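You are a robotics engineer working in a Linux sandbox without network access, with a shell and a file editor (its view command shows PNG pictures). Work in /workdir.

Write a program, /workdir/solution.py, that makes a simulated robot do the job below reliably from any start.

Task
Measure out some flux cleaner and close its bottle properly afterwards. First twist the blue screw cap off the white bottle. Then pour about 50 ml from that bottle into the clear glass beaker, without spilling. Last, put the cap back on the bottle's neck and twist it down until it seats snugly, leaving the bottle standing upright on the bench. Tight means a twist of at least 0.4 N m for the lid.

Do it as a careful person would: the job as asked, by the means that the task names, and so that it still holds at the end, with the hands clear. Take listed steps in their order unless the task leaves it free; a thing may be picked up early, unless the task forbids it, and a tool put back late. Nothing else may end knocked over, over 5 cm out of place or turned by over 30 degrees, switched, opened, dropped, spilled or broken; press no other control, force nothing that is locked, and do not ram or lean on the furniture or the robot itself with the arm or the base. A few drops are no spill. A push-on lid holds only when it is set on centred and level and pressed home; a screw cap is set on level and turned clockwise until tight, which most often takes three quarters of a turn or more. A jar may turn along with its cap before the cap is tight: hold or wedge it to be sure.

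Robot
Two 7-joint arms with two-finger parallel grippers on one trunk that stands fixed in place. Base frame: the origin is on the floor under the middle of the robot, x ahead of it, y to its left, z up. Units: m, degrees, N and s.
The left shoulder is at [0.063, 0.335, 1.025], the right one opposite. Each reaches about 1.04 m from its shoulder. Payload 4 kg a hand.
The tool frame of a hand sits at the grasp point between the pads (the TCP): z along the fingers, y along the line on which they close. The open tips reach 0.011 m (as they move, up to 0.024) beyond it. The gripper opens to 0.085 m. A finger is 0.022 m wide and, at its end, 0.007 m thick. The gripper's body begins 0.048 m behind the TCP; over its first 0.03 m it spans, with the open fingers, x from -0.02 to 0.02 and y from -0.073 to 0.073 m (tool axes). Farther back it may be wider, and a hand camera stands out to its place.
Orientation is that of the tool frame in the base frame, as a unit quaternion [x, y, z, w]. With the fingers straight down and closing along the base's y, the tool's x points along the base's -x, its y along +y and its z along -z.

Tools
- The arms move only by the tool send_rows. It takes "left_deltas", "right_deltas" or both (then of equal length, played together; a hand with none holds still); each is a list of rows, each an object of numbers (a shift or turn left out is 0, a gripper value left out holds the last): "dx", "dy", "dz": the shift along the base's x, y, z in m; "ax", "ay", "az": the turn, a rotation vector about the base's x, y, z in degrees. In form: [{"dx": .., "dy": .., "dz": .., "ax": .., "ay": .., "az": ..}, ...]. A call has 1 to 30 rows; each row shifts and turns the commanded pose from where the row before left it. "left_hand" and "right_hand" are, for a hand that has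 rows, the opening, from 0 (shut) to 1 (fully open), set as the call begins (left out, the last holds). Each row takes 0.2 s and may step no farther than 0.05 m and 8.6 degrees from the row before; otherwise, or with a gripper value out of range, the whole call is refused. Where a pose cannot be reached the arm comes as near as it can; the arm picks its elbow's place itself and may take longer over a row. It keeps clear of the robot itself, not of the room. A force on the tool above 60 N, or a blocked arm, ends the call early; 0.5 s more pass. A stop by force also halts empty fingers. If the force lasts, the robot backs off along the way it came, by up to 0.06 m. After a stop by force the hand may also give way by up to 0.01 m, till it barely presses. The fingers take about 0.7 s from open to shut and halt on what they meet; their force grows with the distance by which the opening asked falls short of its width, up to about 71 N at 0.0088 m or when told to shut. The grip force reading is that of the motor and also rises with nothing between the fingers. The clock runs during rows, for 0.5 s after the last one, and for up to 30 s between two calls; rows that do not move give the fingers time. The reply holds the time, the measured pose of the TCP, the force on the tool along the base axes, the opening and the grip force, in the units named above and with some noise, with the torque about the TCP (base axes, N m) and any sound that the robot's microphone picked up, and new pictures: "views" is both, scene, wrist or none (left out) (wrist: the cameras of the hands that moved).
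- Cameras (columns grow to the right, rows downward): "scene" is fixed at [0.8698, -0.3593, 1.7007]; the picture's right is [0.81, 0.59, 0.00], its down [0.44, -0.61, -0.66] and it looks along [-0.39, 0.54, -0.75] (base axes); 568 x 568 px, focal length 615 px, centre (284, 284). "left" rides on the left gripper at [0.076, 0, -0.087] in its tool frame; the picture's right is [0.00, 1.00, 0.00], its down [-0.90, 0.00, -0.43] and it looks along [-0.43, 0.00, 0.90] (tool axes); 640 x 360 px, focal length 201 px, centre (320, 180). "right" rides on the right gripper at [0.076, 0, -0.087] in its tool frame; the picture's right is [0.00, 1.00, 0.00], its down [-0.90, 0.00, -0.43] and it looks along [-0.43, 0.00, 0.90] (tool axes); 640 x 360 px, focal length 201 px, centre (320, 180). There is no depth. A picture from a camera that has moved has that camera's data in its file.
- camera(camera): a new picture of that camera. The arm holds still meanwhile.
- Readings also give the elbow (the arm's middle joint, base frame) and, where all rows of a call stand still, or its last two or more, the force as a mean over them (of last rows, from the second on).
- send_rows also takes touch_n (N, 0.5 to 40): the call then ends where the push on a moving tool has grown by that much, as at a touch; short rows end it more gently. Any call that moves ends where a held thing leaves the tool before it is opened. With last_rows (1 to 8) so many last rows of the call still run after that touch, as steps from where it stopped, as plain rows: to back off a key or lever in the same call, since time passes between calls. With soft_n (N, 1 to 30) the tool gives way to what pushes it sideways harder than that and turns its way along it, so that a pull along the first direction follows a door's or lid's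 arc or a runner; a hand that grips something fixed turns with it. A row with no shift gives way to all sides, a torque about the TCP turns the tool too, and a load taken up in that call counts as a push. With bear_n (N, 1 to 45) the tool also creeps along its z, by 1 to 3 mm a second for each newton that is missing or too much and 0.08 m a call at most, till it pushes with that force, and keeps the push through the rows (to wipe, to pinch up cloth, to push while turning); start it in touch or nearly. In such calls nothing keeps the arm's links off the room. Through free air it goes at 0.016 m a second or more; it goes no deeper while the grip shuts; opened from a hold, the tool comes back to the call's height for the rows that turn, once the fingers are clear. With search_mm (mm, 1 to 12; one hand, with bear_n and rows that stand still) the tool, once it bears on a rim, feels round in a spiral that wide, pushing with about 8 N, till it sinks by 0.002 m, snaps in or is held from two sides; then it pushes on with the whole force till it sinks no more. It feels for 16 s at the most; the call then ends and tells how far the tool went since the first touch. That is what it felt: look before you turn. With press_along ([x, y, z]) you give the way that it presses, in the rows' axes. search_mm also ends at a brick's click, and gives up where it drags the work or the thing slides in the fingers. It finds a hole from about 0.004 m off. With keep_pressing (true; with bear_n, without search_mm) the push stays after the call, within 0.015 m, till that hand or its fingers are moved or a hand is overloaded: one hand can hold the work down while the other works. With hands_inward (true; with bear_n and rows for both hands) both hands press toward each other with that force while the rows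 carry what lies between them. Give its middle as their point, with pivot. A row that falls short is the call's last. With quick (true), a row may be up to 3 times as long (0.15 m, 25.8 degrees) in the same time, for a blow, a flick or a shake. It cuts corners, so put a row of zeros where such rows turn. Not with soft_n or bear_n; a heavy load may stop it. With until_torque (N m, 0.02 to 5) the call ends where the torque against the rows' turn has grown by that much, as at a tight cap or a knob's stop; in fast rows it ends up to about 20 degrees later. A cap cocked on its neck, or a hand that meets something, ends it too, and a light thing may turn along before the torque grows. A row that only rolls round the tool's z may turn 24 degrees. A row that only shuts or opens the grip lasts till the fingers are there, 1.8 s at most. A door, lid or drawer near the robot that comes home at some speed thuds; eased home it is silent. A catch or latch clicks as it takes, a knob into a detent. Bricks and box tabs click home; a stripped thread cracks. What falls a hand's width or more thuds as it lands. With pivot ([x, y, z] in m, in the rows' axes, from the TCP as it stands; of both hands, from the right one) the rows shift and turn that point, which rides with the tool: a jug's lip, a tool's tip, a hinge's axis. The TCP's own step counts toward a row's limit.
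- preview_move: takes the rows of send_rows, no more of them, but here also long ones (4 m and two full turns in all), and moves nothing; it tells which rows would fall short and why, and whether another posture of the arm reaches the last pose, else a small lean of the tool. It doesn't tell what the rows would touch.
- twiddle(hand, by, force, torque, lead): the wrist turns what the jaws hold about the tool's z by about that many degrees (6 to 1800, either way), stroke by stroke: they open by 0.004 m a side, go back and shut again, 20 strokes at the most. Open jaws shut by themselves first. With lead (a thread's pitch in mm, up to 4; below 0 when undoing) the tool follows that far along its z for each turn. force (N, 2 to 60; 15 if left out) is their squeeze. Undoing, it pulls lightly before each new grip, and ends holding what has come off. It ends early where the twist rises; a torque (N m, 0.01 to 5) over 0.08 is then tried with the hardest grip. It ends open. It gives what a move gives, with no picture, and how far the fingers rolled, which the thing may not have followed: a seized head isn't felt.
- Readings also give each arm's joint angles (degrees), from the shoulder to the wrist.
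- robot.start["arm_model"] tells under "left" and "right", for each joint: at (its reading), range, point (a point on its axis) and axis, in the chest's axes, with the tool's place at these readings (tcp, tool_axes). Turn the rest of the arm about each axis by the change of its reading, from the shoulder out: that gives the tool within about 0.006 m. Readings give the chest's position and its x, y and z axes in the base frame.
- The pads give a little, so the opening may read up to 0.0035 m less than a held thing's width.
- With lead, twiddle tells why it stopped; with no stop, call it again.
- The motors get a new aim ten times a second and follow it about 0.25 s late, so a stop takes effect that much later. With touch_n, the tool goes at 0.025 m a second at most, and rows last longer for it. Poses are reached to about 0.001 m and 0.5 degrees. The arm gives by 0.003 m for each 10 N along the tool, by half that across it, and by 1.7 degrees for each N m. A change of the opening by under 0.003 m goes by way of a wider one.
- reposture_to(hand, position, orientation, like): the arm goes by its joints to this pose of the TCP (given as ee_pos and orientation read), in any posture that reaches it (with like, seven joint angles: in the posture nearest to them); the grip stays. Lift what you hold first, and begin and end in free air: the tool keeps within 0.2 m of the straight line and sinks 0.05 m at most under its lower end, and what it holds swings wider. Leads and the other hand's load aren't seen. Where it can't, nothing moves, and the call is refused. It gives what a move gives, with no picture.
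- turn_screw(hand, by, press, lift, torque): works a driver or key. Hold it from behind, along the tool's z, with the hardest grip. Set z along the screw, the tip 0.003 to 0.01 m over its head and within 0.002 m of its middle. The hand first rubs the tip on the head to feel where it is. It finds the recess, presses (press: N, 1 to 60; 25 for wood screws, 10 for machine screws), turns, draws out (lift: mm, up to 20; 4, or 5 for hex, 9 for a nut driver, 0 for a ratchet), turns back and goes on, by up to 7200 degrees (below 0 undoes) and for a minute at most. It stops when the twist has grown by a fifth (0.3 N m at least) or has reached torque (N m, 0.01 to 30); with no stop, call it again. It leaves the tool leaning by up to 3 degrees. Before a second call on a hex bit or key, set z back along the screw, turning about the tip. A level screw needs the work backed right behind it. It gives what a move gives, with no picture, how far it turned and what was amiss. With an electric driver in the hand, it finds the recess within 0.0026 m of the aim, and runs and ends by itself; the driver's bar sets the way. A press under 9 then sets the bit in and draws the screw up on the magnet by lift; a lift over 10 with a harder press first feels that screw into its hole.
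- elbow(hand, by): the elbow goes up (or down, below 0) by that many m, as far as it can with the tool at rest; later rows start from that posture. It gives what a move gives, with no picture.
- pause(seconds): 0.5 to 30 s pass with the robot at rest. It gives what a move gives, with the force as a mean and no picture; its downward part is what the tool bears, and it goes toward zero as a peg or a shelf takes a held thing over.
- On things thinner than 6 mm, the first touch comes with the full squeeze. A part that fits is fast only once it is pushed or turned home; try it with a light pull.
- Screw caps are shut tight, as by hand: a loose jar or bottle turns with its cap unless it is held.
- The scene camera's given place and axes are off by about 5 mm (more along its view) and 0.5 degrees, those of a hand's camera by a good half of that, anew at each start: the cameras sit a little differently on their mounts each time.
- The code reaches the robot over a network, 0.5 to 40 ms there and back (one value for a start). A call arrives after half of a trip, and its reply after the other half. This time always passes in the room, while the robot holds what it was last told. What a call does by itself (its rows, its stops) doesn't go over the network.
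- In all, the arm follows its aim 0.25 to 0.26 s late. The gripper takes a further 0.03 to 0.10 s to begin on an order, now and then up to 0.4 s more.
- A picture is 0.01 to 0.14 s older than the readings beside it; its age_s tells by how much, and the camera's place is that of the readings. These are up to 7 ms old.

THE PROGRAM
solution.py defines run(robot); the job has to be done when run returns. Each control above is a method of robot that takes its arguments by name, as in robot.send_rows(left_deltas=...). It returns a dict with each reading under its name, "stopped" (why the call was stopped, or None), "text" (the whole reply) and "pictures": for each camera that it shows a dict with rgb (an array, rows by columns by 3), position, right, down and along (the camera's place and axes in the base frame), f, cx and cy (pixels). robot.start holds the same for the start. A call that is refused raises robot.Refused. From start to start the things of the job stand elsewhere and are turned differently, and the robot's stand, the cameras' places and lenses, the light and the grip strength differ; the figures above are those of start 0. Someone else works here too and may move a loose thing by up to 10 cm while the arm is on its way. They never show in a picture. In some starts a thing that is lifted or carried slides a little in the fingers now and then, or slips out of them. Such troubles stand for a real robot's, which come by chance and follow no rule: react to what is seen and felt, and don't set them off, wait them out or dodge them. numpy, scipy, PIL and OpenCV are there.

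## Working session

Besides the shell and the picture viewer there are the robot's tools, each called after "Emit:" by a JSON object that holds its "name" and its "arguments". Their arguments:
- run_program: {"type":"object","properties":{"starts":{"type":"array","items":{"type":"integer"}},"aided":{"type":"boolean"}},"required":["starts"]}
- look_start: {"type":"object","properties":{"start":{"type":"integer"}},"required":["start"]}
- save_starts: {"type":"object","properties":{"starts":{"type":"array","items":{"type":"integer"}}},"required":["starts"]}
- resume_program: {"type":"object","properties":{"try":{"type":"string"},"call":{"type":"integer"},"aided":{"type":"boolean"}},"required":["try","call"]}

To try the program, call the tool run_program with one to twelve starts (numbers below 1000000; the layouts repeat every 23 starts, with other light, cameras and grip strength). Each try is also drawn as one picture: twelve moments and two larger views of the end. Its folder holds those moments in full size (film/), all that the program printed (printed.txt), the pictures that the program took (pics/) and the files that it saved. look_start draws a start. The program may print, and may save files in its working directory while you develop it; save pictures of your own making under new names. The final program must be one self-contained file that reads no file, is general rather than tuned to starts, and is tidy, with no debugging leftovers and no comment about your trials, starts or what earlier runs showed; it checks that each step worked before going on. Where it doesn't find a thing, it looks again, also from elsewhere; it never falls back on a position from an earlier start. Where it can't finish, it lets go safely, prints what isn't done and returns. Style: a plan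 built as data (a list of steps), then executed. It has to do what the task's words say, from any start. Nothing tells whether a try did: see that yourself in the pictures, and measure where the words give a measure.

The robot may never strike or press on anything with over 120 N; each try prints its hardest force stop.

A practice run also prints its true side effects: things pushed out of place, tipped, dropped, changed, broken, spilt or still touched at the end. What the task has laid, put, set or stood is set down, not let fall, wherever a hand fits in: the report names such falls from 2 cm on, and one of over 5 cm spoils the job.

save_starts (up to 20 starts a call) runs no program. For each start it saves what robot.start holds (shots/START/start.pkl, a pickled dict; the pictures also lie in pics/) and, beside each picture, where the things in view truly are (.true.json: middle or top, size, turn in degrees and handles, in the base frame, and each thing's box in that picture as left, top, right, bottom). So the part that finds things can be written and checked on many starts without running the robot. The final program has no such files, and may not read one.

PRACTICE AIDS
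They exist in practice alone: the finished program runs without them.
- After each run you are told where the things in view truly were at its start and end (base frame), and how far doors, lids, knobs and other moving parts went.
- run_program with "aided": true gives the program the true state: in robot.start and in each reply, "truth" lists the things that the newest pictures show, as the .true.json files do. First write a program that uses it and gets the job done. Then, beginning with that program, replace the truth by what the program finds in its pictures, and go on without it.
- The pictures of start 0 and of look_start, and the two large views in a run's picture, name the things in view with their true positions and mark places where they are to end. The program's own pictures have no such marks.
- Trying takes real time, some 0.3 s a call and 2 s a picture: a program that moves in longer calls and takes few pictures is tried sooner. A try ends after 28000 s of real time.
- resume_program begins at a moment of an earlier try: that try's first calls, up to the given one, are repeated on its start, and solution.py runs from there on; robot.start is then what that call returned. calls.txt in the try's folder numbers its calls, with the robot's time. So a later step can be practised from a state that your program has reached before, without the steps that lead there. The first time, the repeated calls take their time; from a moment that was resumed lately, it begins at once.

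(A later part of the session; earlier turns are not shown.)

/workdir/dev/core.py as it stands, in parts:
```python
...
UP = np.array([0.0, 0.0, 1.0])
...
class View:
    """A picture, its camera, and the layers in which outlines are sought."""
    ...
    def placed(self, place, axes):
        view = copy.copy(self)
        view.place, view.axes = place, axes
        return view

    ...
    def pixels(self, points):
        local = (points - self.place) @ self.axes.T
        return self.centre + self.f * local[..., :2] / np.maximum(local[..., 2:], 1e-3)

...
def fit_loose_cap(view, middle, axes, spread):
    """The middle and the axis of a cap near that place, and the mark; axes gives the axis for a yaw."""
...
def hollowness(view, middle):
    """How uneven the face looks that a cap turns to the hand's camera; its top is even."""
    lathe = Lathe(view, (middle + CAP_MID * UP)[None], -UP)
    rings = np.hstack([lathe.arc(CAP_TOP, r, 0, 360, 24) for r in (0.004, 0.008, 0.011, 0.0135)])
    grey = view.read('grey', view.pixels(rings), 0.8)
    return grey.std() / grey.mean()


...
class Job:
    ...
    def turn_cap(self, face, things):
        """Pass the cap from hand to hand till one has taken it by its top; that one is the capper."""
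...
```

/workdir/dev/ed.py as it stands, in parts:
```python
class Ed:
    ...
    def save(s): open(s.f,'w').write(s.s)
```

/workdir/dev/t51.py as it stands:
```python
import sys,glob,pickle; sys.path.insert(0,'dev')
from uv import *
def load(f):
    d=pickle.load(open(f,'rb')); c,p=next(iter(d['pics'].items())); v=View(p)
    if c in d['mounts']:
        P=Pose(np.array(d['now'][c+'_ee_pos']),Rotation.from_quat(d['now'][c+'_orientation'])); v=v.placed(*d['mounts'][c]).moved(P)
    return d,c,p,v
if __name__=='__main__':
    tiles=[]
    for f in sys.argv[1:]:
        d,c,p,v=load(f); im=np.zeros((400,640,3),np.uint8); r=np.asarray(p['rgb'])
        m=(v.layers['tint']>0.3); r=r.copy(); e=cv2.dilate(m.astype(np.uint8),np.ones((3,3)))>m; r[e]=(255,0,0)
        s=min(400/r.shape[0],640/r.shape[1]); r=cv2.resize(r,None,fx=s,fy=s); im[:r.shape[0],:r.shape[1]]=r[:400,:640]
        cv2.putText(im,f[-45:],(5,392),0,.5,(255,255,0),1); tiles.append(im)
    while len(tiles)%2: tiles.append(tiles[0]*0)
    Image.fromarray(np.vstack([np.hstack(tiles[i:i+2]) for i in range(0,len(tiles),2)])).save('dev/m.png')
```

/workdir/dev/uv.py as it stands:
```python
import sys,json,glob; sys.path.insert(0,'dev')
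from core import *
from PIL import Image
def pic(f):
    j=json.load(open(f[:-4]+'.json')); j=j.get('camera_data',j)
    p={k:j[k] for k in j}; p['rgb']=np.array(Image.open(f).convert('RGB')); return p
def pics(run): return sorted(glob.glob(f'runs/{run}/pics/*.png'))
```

```bash
cd /workdir && for s in 2 13 7; do echo == $s; awk '/take_cap_off\/twist/{f=1} f' runs/032_start$s/log.txt | grep -v "fit_held\|carry\|raise_elbow\|fit_standing\|let_bottle_go" | cut -c1-300 | head -24; done; python dev/t51.py $(ls runs/032_start2/p*fetch_cap.pkl | sed -n '1p;4p') $(ls runs/032_start7/p*fetch_cap.pkl | sed -n '1p') $(ls runs/032_start13/p*turn_cap.pkl | head -1)
```

```text
== 2
81 163.1 take_cap_off/twist twiddle  lid IN HAND [-0.  -0.2 12.6] tilt 22; it has come off its thread and is still held ['fingers rolled: -281.0', 'strokes: 5']
90 174.7  send_rows   ['heard: thud']
FAULT drop 0 from [ 0.71 -0.43  1.19] to [ 0.99 -0.34  0.92] {'centre': [0.986, -0.339, 0.917], 'yaw': 1.0, 'tilt': 90, 'foot_top_z': [0.898, 0.935]}
    110 scan cap_sign [855. 569.] err [-131.  908.] strength 0.01
    115 scan cap_sign [855. 569.] err [-131.  908.] strength 0.00
    121 scan cap_sign [855. 569.] err [-131.  908.] strength 0.01
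    126 scan cap_sign [858. 578.] err [-128.  917.] strength 0.00
    132 scan cap_sign [855. 569.] err [-131.  908.] strength 0.01
    137 scan cap_sign [858. 578.] err [-128.  917.] strength 0.00
!!! TROUBLE 137 Trouble ('the fallen cap was not found within reach',) ['fetch_cap'] [-22.8, 44.6, -65.7, 96.4, -49.6, -35.7, 79.6] [25.7, 3.8, 23.3, 60.8, 6.8, 97.4, 157.3]
    145 scan cap_sign [858. 578.] err [-128.  917.] strength 0.00
    150 scan cap_sign [858. 581.] err [-128.  920.] strength 0.00
    156 scan cap_sign [864. 551.] err [-122.  890.] strength 0.01
    161 scan cap_sign [864. 551.] err [-122.  890.] strength 0.02
    166 scan cap_sign [858. 581.] err [-128.  920.] strength 0.01
    173 scan cap_sign [864. 551.] err [-122.  890.] strength 0.01
!!! TROUBLE 173 Trouble ('the fallen cap was not found within reach',) ['recap', 'fetch_cap'] [-1.4, 29.8, -23.7, 97.3, -20.5, -18.1, 29.3] [39.9, 3.8, 39.7, 61.2, 5.1, 97.2, 158.9]
END 293.9
== 13
50 91.5 take_cap_off/twist twiddle  lid IN HAND [ 1.   0.2 17. ] tilt 21; it has come off its thread and is still held ['fingers rolled: -301.0', 'strokes: 3']
59 110.5  send_rows   ['heard: thud']
FAULT drop 0 from [0.69 0.43 1.19] to [0.79 0.55 0.91] {'centre': [0.788, 0.548, 0.908], 'yaw': -89.0, 'tilt': 0, 'foot_top_z': [0.9, 0.916]}
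    76 scan cap_sign [783. 548.] err [-5.  0.] strength 1.98
    96 reposture right like [ 31.   3.  -0.  74.   0. 103. 149.] got [38.6, -15.8, 20.7, 93.4, 33.3, 66.5, 139.4]
    98 reposture left like [-16.  30.   0.  70.   0.  30.   1.] got [-17.4, 12.9, 0.5, 70.4, -2.1, 52.0, 3.7]
    101 fit_fallen_cap [786.37 547.6  909.  ] axis [0. 0. 1.] q 0.38 err [-1.63 -0.4   1.  ] {'centre': [0.788, 0.548, 0.908], 'yaw': -89.0, 'tilt': 0, 'foot_top_z': [0.9, 0.916]}
    103 reposture left like [-16.  30.   0.  70.   0.  30.   1.] got [-18.4, 13.2, -1.3, 69.8, -0.9, 52.0, 2.4]
    106 fit_fallen_cap [787.35 547.73 907.  ] axis [0. 0. 1.] q 0.45 err [-0.65 -0.27 -1.  ] {'centre': [0.788, 0.548, 0.908], 'yaw': -89.0, 'tilt': 0, 'foot_top_z': [0.9, 0.916]}
108 200.5 fetch_cap/pick_cap send_rows  lid IN HAND [-3.4 -0.1 19.4] tilt 0;  
    109 pick_cap [-0.34 -0.    0.94] left gap 0.0332
    109 plan_pass left middle [-4.37  0.   20.1 ] true [-3.15 -0.44 18.84] face [-0.34 -0.    0.94]
    112 reposture left like [-25  55 -50  65 -45  60  95] got [-5.7, 66.4, -45.7, 51.4, -70.1, 66.5, 66.1]
    113 reposture right like [-25  55 -50  65 -45  60  95] got [-45.7, 64.5, -78.5, 74.1, -30.3, 49.8, 139.1]
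117 227.9 fetch_cap/turn_cap send_rows  flux IN HAND [-180.2 -125.5  186.6] tilt 0;  
119 231.3 fetch_cap/turn_cap send_rows  lid IN HAND [-0.3 -0.3 14.6] tilt 90;  
    120 reposture left like [ 29.   0.   0.  77.   0. 103. 151.] got [36.6, -15.5, 19.6, 93.3, 32.3, 66.1, 140.2]
    120 hollowness 0.668 seen [ 0.85 -0.79 77.47] true in capper [-0.9   0.34 14.84] cap [-0.26  0.   15.5 ]
    120 plan_pass right middle [-0.26  0.   15.5 ] true [-0.9   0.34 14.84] face [0. 0. 1.]
    122 reposture right like [-25  55 -50  65 -45  60  95] got [-26.6, 65.4, -62.8, 47.8, -36.3, 75.3, 136.7]
    123 reposture left like [-25  55 -50  65 -45  60  95] got [-3.6, 54.9, -20.5, 50.4, -75.7, 77.9, 58.4]
128 253.9 fetch_cap/turn_cap send_rows  flux IN HAND [ -95.5 -210.3 -140.7] tilt 0;  
130 257.2 fetch_cap/turn_cap send_rows  lid IN HAND [ 1.1  0.2 18. ] tilt 90;  
    131 reposture right like [ 31.   3.  -0.  74.   0. 103. 149.] got [36.5, -15.4, 19.5, 93.2, 32.3, 66.1, 140.2]
== 7
53 117.0 take_cap_off/twist twiddle  lid IN HAND [ 1.  -0.1 15.1] tilt 21; it has come off its thread and is still held ['fingers rolled: -391.0', 'strokes: 4']
61 127.4  send_rows   ['heard: thud, thud, thud']
FAULT drop 0 from [ 0.72 -0.46  1.17] to [ 0.73 -0.46  1.16] {'centre': [0.727, -0.463, 1.155], 'yaw': 76.0, 'tilt': 36, 'foot_top_z': [1.135, 1.176]}
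    79 scan cap_sign [705. -31.] err [-22. 432.] strength 0.00
    84 scan cap_sign [705. -31.] err [-22. 432.] strength 0.00
    89 scan cap_sign [705. -31.] err [-22. 432.] strength 0.00
    94 scan cap_sign [705. -31.] err [-22. 432.] strength 0.00
    99 scan cap_sign [705. -31.] err [-22. 432.] strength 0.00
    104 scan cap_sign [705. -31.] err [-22. 432.] strength 0.00
!!! TROUBLE 104 Trouble ('the fallen cap was not found within reach',) ['fetch_cap'] [15.4, 24.8, 15.2, 112.4, 31.8, -38.9, -28.1] [22.2, 3.8, 19.3, 60.6, 7.2, 97.6, 157.1]
    111 scan cap_sign [705. -37.] err [-22. 426.] strength 0.00
    116 scan cap_sign [705. -37.] err [-22. 426.] strength 0.00
    121 scan cap_sign [705. -37.] err [-22. 426.] strength 0.00
123 196.3 recap/fetch_cap send_rows  flux IN HAND [-11.8   0.2  -1.7] tilt 1;  
124 197.3 recap/fetch_cap pause  flux IN HAND [-14.7  -0.6  -1.4] tilt 2;  
    126 scan cap_sign [744. -25.] err [ 17. 438.] strength 0.00
    131 scan cap_sign [702. -22.] err [-25. 441.] strength 0.00
    136 scan cap_sign [702. -19.] err [-25. 444.] strength 0.00
!!! TROUBLE 136 Trouble ('the fallen cap was not found within reach',) ['recap', 'fetch_cap'] [14.6, 25.0, 14.7, 112.1, 32.9, -39.2, -28.7] [30.9, 3.8, 29.1, 60.9, 6.4, 97.7, 157.8]
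142 214.5 put_bottle_down/lower_bottle send_rows  flux IN HAND [-20.2   0.1  -2.1] tilt 3;  
END 229.9
```

View /workdir/dev/m.png

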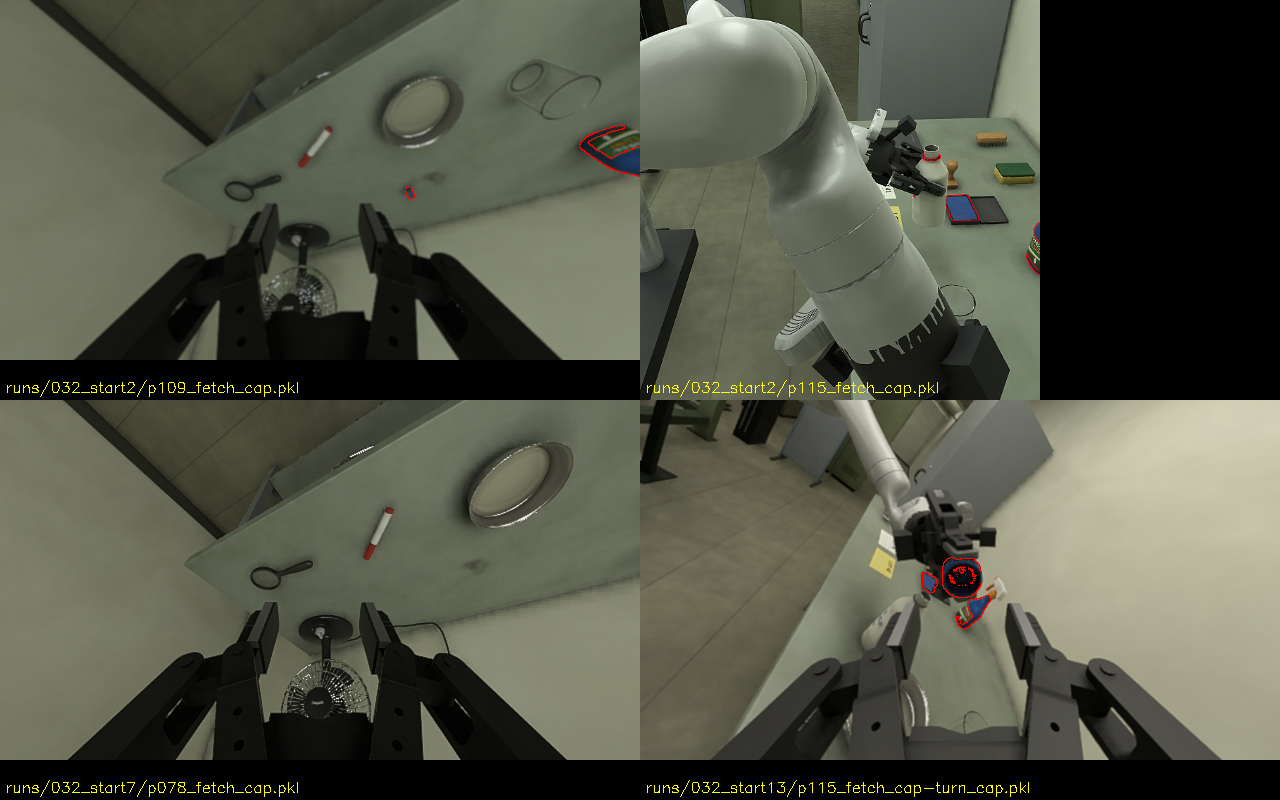

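```bash
cd /workdir && awk '/^130 /{f=1} f' runs/032_start13/log.txt | cut -c1-300; cat > dev/t53.py <<'EOF'
import sys; sys.path.insert(0,'dev')
from t51 import *
tiles=[]
for f in sorted(sum((glob.glob(f'runs/{r}_start*/p*-turn_cap.pkl') for r in sys.argv[1:]),[])):
    d,c,p,v=load(f); v=View(p).placed(*d['mounts'][c])
    seen,_,q=fit_loose_cap(v,np.array([0,0,.0755]),lambda y:-UP,[.002,.008,.008]); h=hollowness(v,seen)
    x,y=v.pixels(seen).astype(int); im=cv2.resize(np.asarray(p['rgb'])[y-30:y+30,x-30:x+30],None,fx=3.5,fy=3.5,interpolation=cv2.INTER_CUBIC)
    im=(255*(im/255.)**0.6).astype(np.uint8)
    cv2.putText(im,f"{f[5:8]} {f.split('start')[1][:7]}",(2,12),0,.45,(255,255,0),1); cv2.putText(im,f"h {h:.2f} q {q:.2f}",(2,204),0,.5,(255,255,0),1); tiles.append(im)
while len(tiles)%6: tiles.append(tiles[0]*0)
Image.fromarray(np.vstack([np.hstack(tiles[i:i+6]) for i in range(0,len(tiles),6)])).save('dev/m.png')
EOF
python dev/t53.py 032
```

```text
130 257.2 fetch_cap/turn_cap send_rows  lid IN HAND [ 1.1  0.2 18. ] tilt 90;  
    131 reposture right like [ 31.   3.  -0.  74.   0. 103. 149.] got [36.5, -15.4, 19.5, 93.2, 32.3, 66.1, 140.2]
    131 hollowness 0.041 seen [-0.21  1.28 75.72] true in capper [ 1.13  0.3  17.91] cap [ 0.79  0.   15.5 ]
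!!! TROUBLE 135 FellShort ('the left hand fell short of its pose',) ['fetch_cap', 'turn_cap', 'park'] [2.6, 67.7, -11.8, 2.3, -62.7, 101.5, 38.9] [36.4, -15.5, 19.4, 93.3, 32.3, 66.2, 140.1]
!!! TROUBLE 135 Trouble ('an earlier step failed',) [] [2.6, 67.7, -11.8, 2.3, -62.7, 101.5, 38.9] [36.4, -15.5, 19.4, 93.3, 32.3, 66.2, 140.1]
!!! TROUBLE 135 Trouble ('an earlier step failed',) [] [2.6, 67.7, -11.8, 2.3, -62.7, 101.5, 38.9] [36.4, -15.5, 19.4, 93.3, 32.3, 66.2, 140.1]
!!! TROUBLE 139 FellShort ('the left hand fell short of its pose',) ['clear_hands', 'lay_cap_down', 'park'] [2.1, 67.0, -8.2, 1.6, -64.4, 103.5, 40.1] [36.4, -15.5, 19.4, 93.3, 32.3, 66.2, 140.1]
END 271.0
```

View /workdir/dev/m.png

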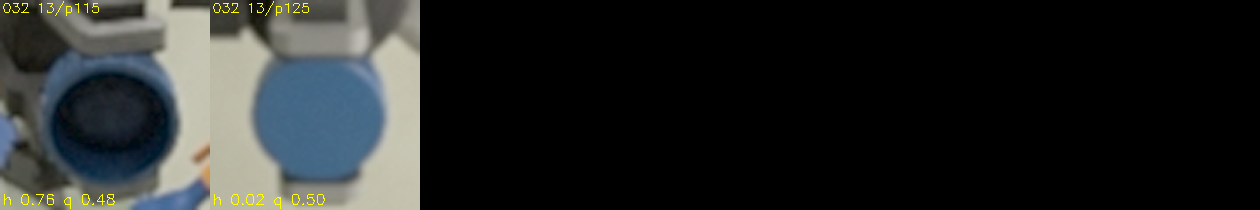

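```bash
cd /workdir && ls dev && wc -l dev/core.py dev/core6.py && cat dev/mk.sh && sed -n 1,420p dev/core.py
```

```text
cal.pkl
caps.pkl
core.py
core0.py
core1.py
core2.py
core3.py
core4.py
core5.py
core6.py
crop.py
ds.py
e1.py
e10.py
e11.py
e12.py
e13.py
e14.py
e2.py
e3.py
e4.py
e5.py
e6.py
e60.py
e7.py
e8.py
e9.py
ed.py
eng.py
fault.py
fault2.py
fault3.py
gs.py
held.pkl
hook.py
kin.py
layouts.pkl
levels.png
lib0.py
m.png
m0.png
m1.png
m2.png
m3.png
mk.sh
mont.py
pk.py
probe.py
res113.py
show.py
survey.py
sw.py
t1.py
t10.py
t11.py
t12.py
t13.py
t14.py
t2.py
t20.py
t21.py
t22.py
t23.py
t24.py
t25.py
t26.py
t27.py
t28.py
t29.py
t3.py
t30.py
t31.py
t32.py
t33.py
t4.py
t40.py
t41.py
t42.py
t43.py
t44.py
t45.py
t46.py
t47.py
t48.py
t49.py
t5.py
t50.py
t51.py
t52.py
t53.py
t6.py
t7.py
t8.py
t9.py
uv.py
v.png
vis.py
  1511 dev/core.py
  1329 dev/core6.py
  2840 total
cd /workdir && cat dev/core.py dev/hook.py > solution.py && python -c "import solution" && rm -f log.txt
"""Uncap the flux cleaner, pour 50 ml into the beaker, and screw the cap back on.

One hand, the holder, grips the bottle from the side throughout. The other, the
capper, twists the cap off, keeps it during the pour and screws it on again.
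Things are found by fitting their outlines to the pictures. The liquid is poured
in doses, and its level in the beaker is read after each. A bottle that slides in
the fingers is gripped afresh, one that falls over while capped is stood up, and a
cap that falls onto the bench is picked up again.
"""
import copy
import itertools
from typing import NamedTuple

import cv2
import numpy as np
from scipy.ndimage import maximum_filter
from scipy.spatial.transform import Rotation

# The job.
TARGET_ML, DOSE_ML, SHORT_ML, OVER_ML = 50.0, 30.0, 3.5, 7.0
TIGHT_NM = 0.7

# The things; heights count from a thing's foot.
BENCH = 0.9
WORK_ZONE, CAP_ZONE = ((0.45, 1.3), (-0.5, 0.55)), ((0.42, 0.93), (-0.7, 0.7))
BODY_R, BODY_H, NECK_R, RING_H, MOUTH_H = 0.034, 0.115, 0.0141, 0.15, 0.168
CAP_R, CAP_LOW, CAP_MID, CAP_TOP, CAP_AREA = 0.0168, 0.155, 0.163, 0.1706, 0.0009
BEAKER_R, BEAKER_H = 0.0348, 0.094
LIQUID_R, LIQUID_FLOOR = 0.0333, 0.0015
SPRAY_R, SPRAY_H = 0.065, 0.23

# The liquid: a bottle of this weight begins to pour at this tilt.
FULL_N, FULL_TILT, ML_PER_DEGREE, N_PER_ML = 2.44, 80.7, 15.2, 0.00775

# How the bottle is held and carried.
GRIP_H, GRIP_PITCH, LEAN_RANGE = 0.088, 12.0, 18.0
LOW, HIGH = 0.05, 0.115
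VIEW_TILT, VIEW_BACK, WORK_TILT = 60.0, 0.072, 22.0

# Grips (height, lean) on a fallen bottle: those that can stand it up, and those that can only move it.
STANDING_GRIPS = [(0.098, lean) for lean in (-40, -30, -20, -10, 0)]
MOVING_GRIPS = [(0.06, 12), (0.06, 25), (0.025, 42), (0.022, 56)]

# The cap: the fingers' opening round it, its height over its seat when just off the thread,
# and how far beyond the TCP its middle is held.
CAP_OPENING, CAP_LOOSE, CAP_DEPTH = 0.62, 0.003, 0.0155

# The robot. HAND covers a hand with balls (x, y, z, radius) in its tool frame.
UP = np.array([0.0, 0.0, 1.0])
SIDE = {'left': 1, 'right': -1}
OTHER = {'left': 'right', 'right': 'left'}
SHOULDER = {hand: np.array([0.06, 0.335 * side, 1.025]) for hand, side in SIDE.items()}
LOOKOUTS = [(0.54, 0.15, 1.22, 10), (0.56, 0.25, 1.26, 0), (0.46, 0.13, 1.34, 0)]
CAP_LOOKOUTS = [(0.55, 0.4, 1.25, -30, 20), (0.66, 0.44, 1.24, -35, 35), (0.47, 0.34, 1.29, -22, 20)]
PARKED, WAITING_WITH_CAP = (0.47, 0.38, 1.27, -20), (0.73, 0.49, 1.18, -40)
MEETING_POSTURE = [-25, 55, -50, 65, -45, 60, 95]
UPPER_ARM, FOREARM, WRIST = 0.4208, 0.3143, 0.3095
EMPTY_GAP, FINGER_TIP = 0.012, 0.0213
HAND = np.array(
    [(0, side * y, z, r) for side in (-1, 1) for y, z, r in (
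        (0.048, 0, 0.014), (0.056, -0.03, 0.017), (0.055, -0.06, 0.02), (0.04, -0.085, 0.026))]
    + [(0, 0, -0.085, 0.036), (0, 0, -0.125, 0.042), (-0.028, 0, -0.115, 0.03),
       (0.085, 0, -0.105, 0.025), (0.055, 0.025, -0.165, 0.025), (0.055, -0.025, -0.165, 0.025)]
    + [(0, 0, z, 0.048) for z in (-0.17, -0.215, -0.26, -0.31)])


class Trouble(Exception):
    """A step did not work."""


class FellShort(Trouble):
    """An arm did not get to its pose."""


class Slipped(Trouble):
    """The bottle is no longer held well enough to go on."""


# ---------------------------------------------------------------- geometry

class Pose(NamedTuple):
    p: np.ndarray
    R: Rotation

    def point(self, local):
        return self.p + self.R.apply(local)

    def shifted(self, by):
        return Pose(self.p + by, self.R)

    def inverse(self):
        return Pose(-self.R.inv().apply(self.p), self.R.inv())


def unit(v):
    return v / np.linalg.norm(v, axis=-1, keepdims=True)


def flat(yaw):
    return np.stack([np.cos(np.radians(yaw)), np.sin(np.radians(yaw)), np.zeros_like(yaw)], -1)


def heading(v):
    return np.degrees(np.arctan2(v[1], v[0]))


def turn(axis, degrees):
    return Rotation.from_rotvec(np.asarray(axis) * np.radians(degrees))


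def facing(y, z):
    """The tool's orientation with the fingers along z, closing as nearly along y as can be."""
    y = unit(y - z * (y @ z))
    return Rotation.from_matrix(np.c_[np.cross(y, z), y, z])


def distance(a, b):
    return np.linalg.norm(a - b)


# ---------------------------------------------------------------- seeing

class View:
    """A picture, its camera, and the layers in which outlines are sought."""

    def __init__(self, picture):
        self.place = np.array(picture['position'])
        self.axes = np.array([picture['right'], picture['down'], picture['along']])
        self.f = picture['f']
        self.centre = np.array([picture['cx'], picture['cy']]) - 0.5
        rgb = np.asarray(picture['rgb'], np.float32)
        light = rgb.mean(2)
        white = np.maximum(np.median(rgb[light >= np.median(light)], axis=0), 1)
        red, green, blue = np.moveaxis(rgb / white, 2, 0)
        grey = light / white.mean()
        self.layers = {'grey': grey, 'blue': blue - red, 'ring': 0.6 * (blue - red - grey),
                       'tint': np.log((blue + 0.05) / ((red + green) / 2 + 0.05))}
        self.blurred = {}

    def placed(self, place, axes):
        view = copy.copy(self)
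        view.place, view.axes = place, axes
        return view

    def moved(self, pose):
        """This view in the frame in which its own frame has the given pose."""
        return self.placed(pose.point(self.place), pose.R.apply(self.axes))

    def pixels(self, points):
        local = (points - self.place) @ self.axes.T
        return self.centre + self.f * local[..., :2] / np.maximum(local[..., 2:], 1e-3)

    def shows(self, points):
        return (abs(self.pixels(points) - self.centre) < self.centre).all(-1)

    def read(self, layer, pixels, blur):
        if (layer, blur) not in self.blurred:
            self.blurred[layer, blur] = cv2.GaussianBlur(self.layers[layer], (0, 0), blur)
        return cv2.remap(self.blurred[layer, blur], pixels.astype(np.float32), None,
                         cv2.INTER_LINEAR, borderMode=cv2.BORDER_REPLICATE)

    def fill(self, layer, lines, low, high):
        """How far, from 0 to 1, the layer lies between low and high along the lines."""
        value = self.read(layer, self.pixels(lines), 0.8)
        return np.clip((value - low) / (high - low), 0, 1) * self.shows(lines)

    def across(self, layer, lines, width, at):
        """The layer beside the lines; +1 is inside an outline that runs anticlockwise."""
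        pixels = self.pixels(lines)
        middle, step = (pixels[:, 1:] + pixels[:, :-1]) / 2, np.diff(pixels, axis=1)
        normal = step[..., ::-1] * [1, -1] / (np.linalg.norm(step, axis=-1, keepdims=True) + 1e-9)
        return [self.read(layer, middle + k * width * normal, 0.6 * width) for k in at]

    def edge(self, layer, lines, width):
        inner, outer = self.across(layer, lines, width, (1, -1))
        return (inner - outer) / np.sqrt(abs(inner - outer) + 0.08)

    def groove(self, lines, width):
        """How clearly a dark line runs along the lines, from -1 to 1."""
        inner, middle, outer = self.across('grey', lines, width, (1, 0, -1))
        depth = (inner + outer) / 2 - abs(inner - outer) / 4 - middle
        return np.tanh(depth / (0.035 * (inner + outer) + 0.01))


class Lathe:
    """Outlines, as a view sees them, of a round thing in many trial poses at once."""

    def __init__(self, view, feet, axes=UP):
        self.foot, self.axis = feet[:, None], np.broadcast_to(axes, feet.shape)[:, None]
        towards = view.place - self.foot
        self.height = (towards * self.axis).sum(-1, keepdims=True)
        level = towards - self.height * self.axis
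        self.range = np.linalg.norm(level, axis=-1, keepdims=True) + 1e-9
        self.front = level / self.range
        self.right = np.cross(self.axis, self.front)

    def arc(self, h, r, start, end, pieces):
        """Part of a circle; angle 0 is on the side that looks lowest."""
        angle = np.radians(np.linspace(start, end, pieces + 1))[:, None]
        low = np.sign(self.height - h) * self.front
        return self.foot + h * self.axis + r * (np.cos(angle) * low + np.sin(angle) * self.right)

    def flanks(self, h0, r0, h1, r1, pieces):
        """The right and the left outline of a cone."""
        h, r = np.linspace(h0, h1, pieces + 1)[:, None], np.linspace(r0, r1, pieces + 1)[:, None]
        cos = np.clip((r + (r1 - r0) / (h1 - h0) * (self.height - h)) / self.range, -1, 1)
        middle = self.foot + h * self.axis + r * cos * self.front
        aside = r * np.sqrt(1 - cos * cos) * self.right
        return middle + aside, (middle - aside)[:, ::-1]


def search(mark, guess, spread, widths, draws=1500):
    """The values within guess +- spread with the best mark, going from blurred to sharp."""
    rng = np.random.default_rng(0)
    guess, spread = np.asarray(guess, float), np.asarray(spread, float)
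    pool = np.vstack([guess, guess + spread * rng.uniform(-1, 1, (draws, len(spread)))])
    for width in widths:
        marks = mark(pool, width)
        for _ in range(8):
            best = np.argsort(-marks)[:30]
            pool, marks = pool[best], marks[best]
            a, b, c = pool[rng.integers(30, size=(3, 200))]
            stir = 0.008 * width * spread * rng.normal(size=a.shape) * rng.random((200, 1))
            young = np.clip(a + 0.8 * (b - c) + stir, guess - spread, guess + spread)
            pool, marks = np.vstack([pool, young]), np.r_[marks, mark(young, width)]
    return pool[marks.argmax()], marks.max()


def mean_of(marks):
    return np.hstack(marks).mean(1)


def fit_mount(views):
    """How far a hand's camera sits from its given place, told by the open finger pads."""
    y = 0.0425
    pad = [np.linspace([-0.011, y, -0.024], [-0.011, y, 0.0072], 15),
           np.linspace([-0.008, y, 0.0102], [0.007, y, 0.0102], 9),
           np.linspace([0.0088, y + 0.001, 0.0091], [0.0088, y + 0.005, 0.0091], 6)]
    lines = [line[::-1] for line in pad] + [line * [1, -1, 1] for line in pad]

    def mark(shifts, width):
        return -mean_of([view.edge('grey', line - shifts[:, None], width)
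                         for view in views for line in lines])
    return search(mark, [0, 0, 0], [0.012] * 3, (3, 1.5, 1), 600)


def body_marks(view, lathe, width, near):
    """The blue ring under the neck, the shoulder, and the body's outline from near or far."""
    if near:
        body = lathe.arc(0.116, 0.0338, 55, 100, 6), lathe.arc(0.116, 0.0338, -100, -55, 6)
    else:
        body = lathe.flanks(0.098, BODY_R, BODY_H, BODY_R, 6)
    sides = lathe.flanks(0.122, 0.0309, 0.143, 0.017, 8) + body
    return ([view.edge('ring', lathe.arc(RING_H, 0.0167, -80, 80, 20), width)]
            + [view.edge('grey', side, width) for side in sides])


def neck_marks(view, lathe, width):
    return [-view.edge('ring', lathe.arc(0.1518, NECK_R, -80, 80, 20), width),
            -view.edge('grey', lathe.arc(0.1674, 0.0126, 0, 360, 24), width)]


def cap_marks(view, lathe, width):
    """The cap seen from the side."""
    lines = (lathe.arc(CAP_TOP, 0.0165, 100, 260, 16), lathe.arc(CAP_LOW, 0.0165, -70, 70, 14),
             *lathe.flanks(0.1565, CAP_R, 0.169, CAP_R, 8))
    return [view.edge('blue', line, width) for line in lines]


def fit_standing(view, foot, spread, capped):
    """The foot of the bottle that stands on the bench, and the mark of that fit."""
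    def mark(feet, width):
        lathe = Lathe(view, feet)
        top = cap_marks if capped else neck_marks
        return mean_of(body_marks(view, lathe, width, False) + top(view, lathe, width))
    return search(mark, foot, [spread, spread, 0.001], (4, 2, 1), 3000)


def leaning(lean, roll):
    """The bottle's axis in the holder's tool frame."""
    lean, roll = np.radians(lean), np.radians(roll)
    return unit(np.stack([np.cos(lean), roll, np.sin(lean)], -1))


def fit_held(view, capped, play=0.0):
    """The held bottle's mouth, lean, roll and the cap's height over its seat; and the mark."""
    def mark(trial, width):
        axes = leaning(trial[:, 3], trial[:, 4])
        feet = trial[:, :3] - RING_H * axes
        top = cap_marks if capped else neck_marks
        return mean_of(body_marks(view, Lathe(view, feet, axes), width, True)
                       + top(view, Lathe(view, feet + trial[:, 5:] * axes, axes), width))
    rough, _ = search(mark, [0.046, 0, -0.014, -GRIP_PITCH, 0, 0.45 * play],
                      [0.024, 0.003, 0.028, LEAN_RANGE, 1.5, 0.55 * play], (6, 3, 1.5), 4000)
    best, quality = search(mark, rough, [0.0008, 0.0005, 0.0015, 10, 1, 0.1 * play], (1.5, 1), 2500)
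    return best[:3] + (MOUTH_H - RING_H) * leaning(*best[3:5]), *best[3:], quality


def fit_cap_lift(view, seat):
    """How high the cap that the capper holds is over that seat, and the mark of that fit."""
    def mark(lifts, width):
        return mean_of(cap_marks(view, Lathe(view, seat + (CAP_MID - lifts) * UP, -UP), width))
    (lift,), quality = search(mark, [0.008], [0.008], (3, 1.5), 200)
    return lift, quality


def fit_loose_cap(view, middle, axes, spread):
    """The middle and the axis of a cap near that place, and the mark; axes gives the axis for a yaw."""
    def mark(trial, width):
        axis = axes(trial[:, 3])
        lathe = Lathe(view, trial[:, :3] - CAP_MID * axis, axis)
        ends = [view.edge('tint', lathe.arc(h, CAP_R, 0, 360, 32), width) for h in (CAP_LOW, CAP_TOP)]
        sides = [view.edge('tint', side, width) for side in lathe.flanks(CAP_LOW, CAP_R, CAP_TOP, CAP_R, 3)]
        return mean_of([np.maximum(*ends)] + sides)
    best, quality = search(mark, [*middle, 0], [*spread, 180], (4, 2, 1), 4000)
    return best[:3], axes(best[3]), quality


def fit_fallen_cap(view, near):
    """The same for a cap that lies on the bench, flat or on its side."""
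    return max((fit_loose_cap(view, np.r_[near[:2], BENCH + height], axes, [0.025, 0.025, 0.001])
                for height, axes in ((CAP_MID - CAP_LOW, lambda yaw: UP), (CAP_R, flat))),
               key=lambda fit: fit[2])


def hollowness(view, middle):
    """How uneven the face looks that a cap turns to the hand's camera; its top is even."""
    lathe = Lathe(view, (middle + CAP_MID * UP)[None], -UP)
    rings = np.hstack([lathe.arc(CAP_TOP, r, 0, 360, 24) for r in (0.004, 0.008, 0.011, 0.0135)])
    grey = view.read('grey', view.pixels(rings), 0.8)
    return grey.std() / grey.mean()


def cap_sign(view, feet):
    """How much each place looks like a blue patch of the cap's size."""
    _, patches, sizes, _ = cv2.connectedComponentsWithStats(np.uint8(view.layers['tint'] > 0.3))
    rays = feet + 0.012 * UP - view.place
    column, row = np.clip(view.pixels(view.place + rays), 0, 2 * view.centre).astype(int).T
    area = sizes[patches[row, column], -1] * abs(rays @ view.axes[2]) ** 3 / np.linalg.norm(rays, axis=1)
    spot = Lathe(view, feet).arc(0.012, 0.009, 0, 360, 6)
    return (view.fill('tint', spot, 0.2, 0.4).mean(1)
            * np.exp(-(np.log(area / view.f ** 2 / CAP_AREA + 1e-9) / 0.7) ** 4))


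def bottle_sign(view, feet):
    """How much each place looks like a blue cap on a white body."""
    lathe = Lathe(view, feet)
    cap = view.fill('blue', lathe.arc(0.165, 0.009, 0, 360, 6), 0, 0.25).mean(1)
    around = view.fill('blue', lathe.arc(0.165, 0.032, 60, 300, 8), 0, 0.25).mean(1)
    body = np.hstack([lathe.arc(h, r, -50, 50, 3)
                      for h, r in ((0.13, 0.026), (BODY_H, BODY_R), (0.1, BODY_R), (0.03, BODY_R))])
    white = view.fill('grey', body, 0.6, 0.9) * (1 - view.fill('blue', body, 0, 0.25))
    return cap * white.mean(1) ** 2 * (1 - 0.6 * around)


def outline_mark(views, feet, axes, width):
    """How well the capped bottle's outline fits in the views, whichever way it points."""
    def mark(view):
        lathe = Lathe(view, feet, axes)
        body, shoulder, cap = ([view.edge(layer, side, width).mean(1) for side in lathe.flanks(*cone)]
                               for layer, cone in (('grey', (0.008, BODY_R, BODY_H, BODY_R, 8)),
                                                   ('grey', (0.122, 0.0309, 0.143, 0.017, 3)),
                                                   ('blue', (0.1565, CAP_R, 0.169, CAP_R, 2))))
        return np.minimum(*body) / 2 + sum(shoulder + cap) / 8
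    return sum(map(mark, views)) / len(views)


def fit_lying(views, mouth, yaw, spread, swing):
    """The mouth and the heading of the bottle that lies on the bench, and the mark of that fit."""
    def mark(trial, width):
        axes = flat(trial[:, 2])
        middles = np.insert(trial[:, :2], 2, BENCH + BODY_R, axis=1)
        return outline_mark(views, middles - MOUTH_H / 2 * axes, axes, width)
    middle = mouth - MOUTH_H / 2 * flat(yaw)
    (x, y, yaw), _ = search(mark, [*middle[:2], yaw], [spread, spread, swing], (8, 5), 30000)
    fits = [search(mark, [x, y, yaw + about], [0.03, 0.03, 20], (5, 3, 2)) for about in (0, 180)]
    (x, y, yaw), quality = max(fits, key=lambda fit: fit[1])
    return np.array([x, y, BENCH + BODY_R]) + MOUTH_H / 2 * flat(yaw), yaw, quality


def rim_mark(view, feet, width):
    return np.maximum(view.groove(Lathe(view, feet).arc(BEAKER_H, BEAKER_R, 0, 360, 28), width), -0.3).mean(1)


def beaker_sign(view, feet, width=2.0):
    """How much each place looks like the beaker's dark rim over the dark ring in its floor."""
    ring = Lathe(view, feet).arc(0, 0.0245, 0, 360, 16)
    floor = np.maximum(view.groove(ring, 1.3 * width), -0.3).mean(1)
    rim = rim_mark(view, feet, width)
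    return 0.4 * rim + 0.2 * floor + 0.4 * np.minimum(rim, floor + 0.15)


def spray_sign(view, feet):
    """How much each place looks like the spray bottle's blue shoulder under its orange collar."""
    shoulder, collar = (feet[:, None] + np.linspace(*heights, 6)[:, None] * UP
                        for heights in ((0.09, 0.148), (0.162, 0.178)))
    return view.fill('blue', shoulder, 0, 0.25).mean(1) * view.fill('blue', collar, -0.05, -0.3).mean(1)


def bare_sign(view, feet):
    """How plain and empty the bench looks round each place."""
    lathe = Lathe(view, feet)
    rings = np.hstack([lathe.arc(0, r, 0, 360, 18) for r in (0.012, 0.03, 0.048, 0.066)])
    grey = view.read('grey', view.pixels(rings), 0.8)
    return np.exp(-np.ptp(grey, axis=1) / (0.25 * grey.mean(1) + 0.01)) * view.shows(rings).all(1)


def scan(views, sign, shun=(), zone=WORK_ZONE):
    """The place on the bench where the views together show the sign best, and their sum there."""
    x, y = (np.arange(*span, 0.003) for span in zone)
    grid = np.stack(np.broadcast_arrays(x[:, None], y, BENCH), -1)
    charts = [np.concatenate([sign(view, rows.reshape(-1, 3)) for rows in np.array_split(grid, 12)])
              .reshape(grid.shape[:2]).clip(0) for view in views]
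    total = sum(maximum_filter(chart, 9) for chart in charts)
    for place in shun:
        total[np.linalg.norm(grid - place, axis=-1) < 0.04] = 0
    best = np.unravel_index((total + 0.2 * sum(charts) * (total > 0)).argmax(), total.shape)
    return grid[best], total[best]
```

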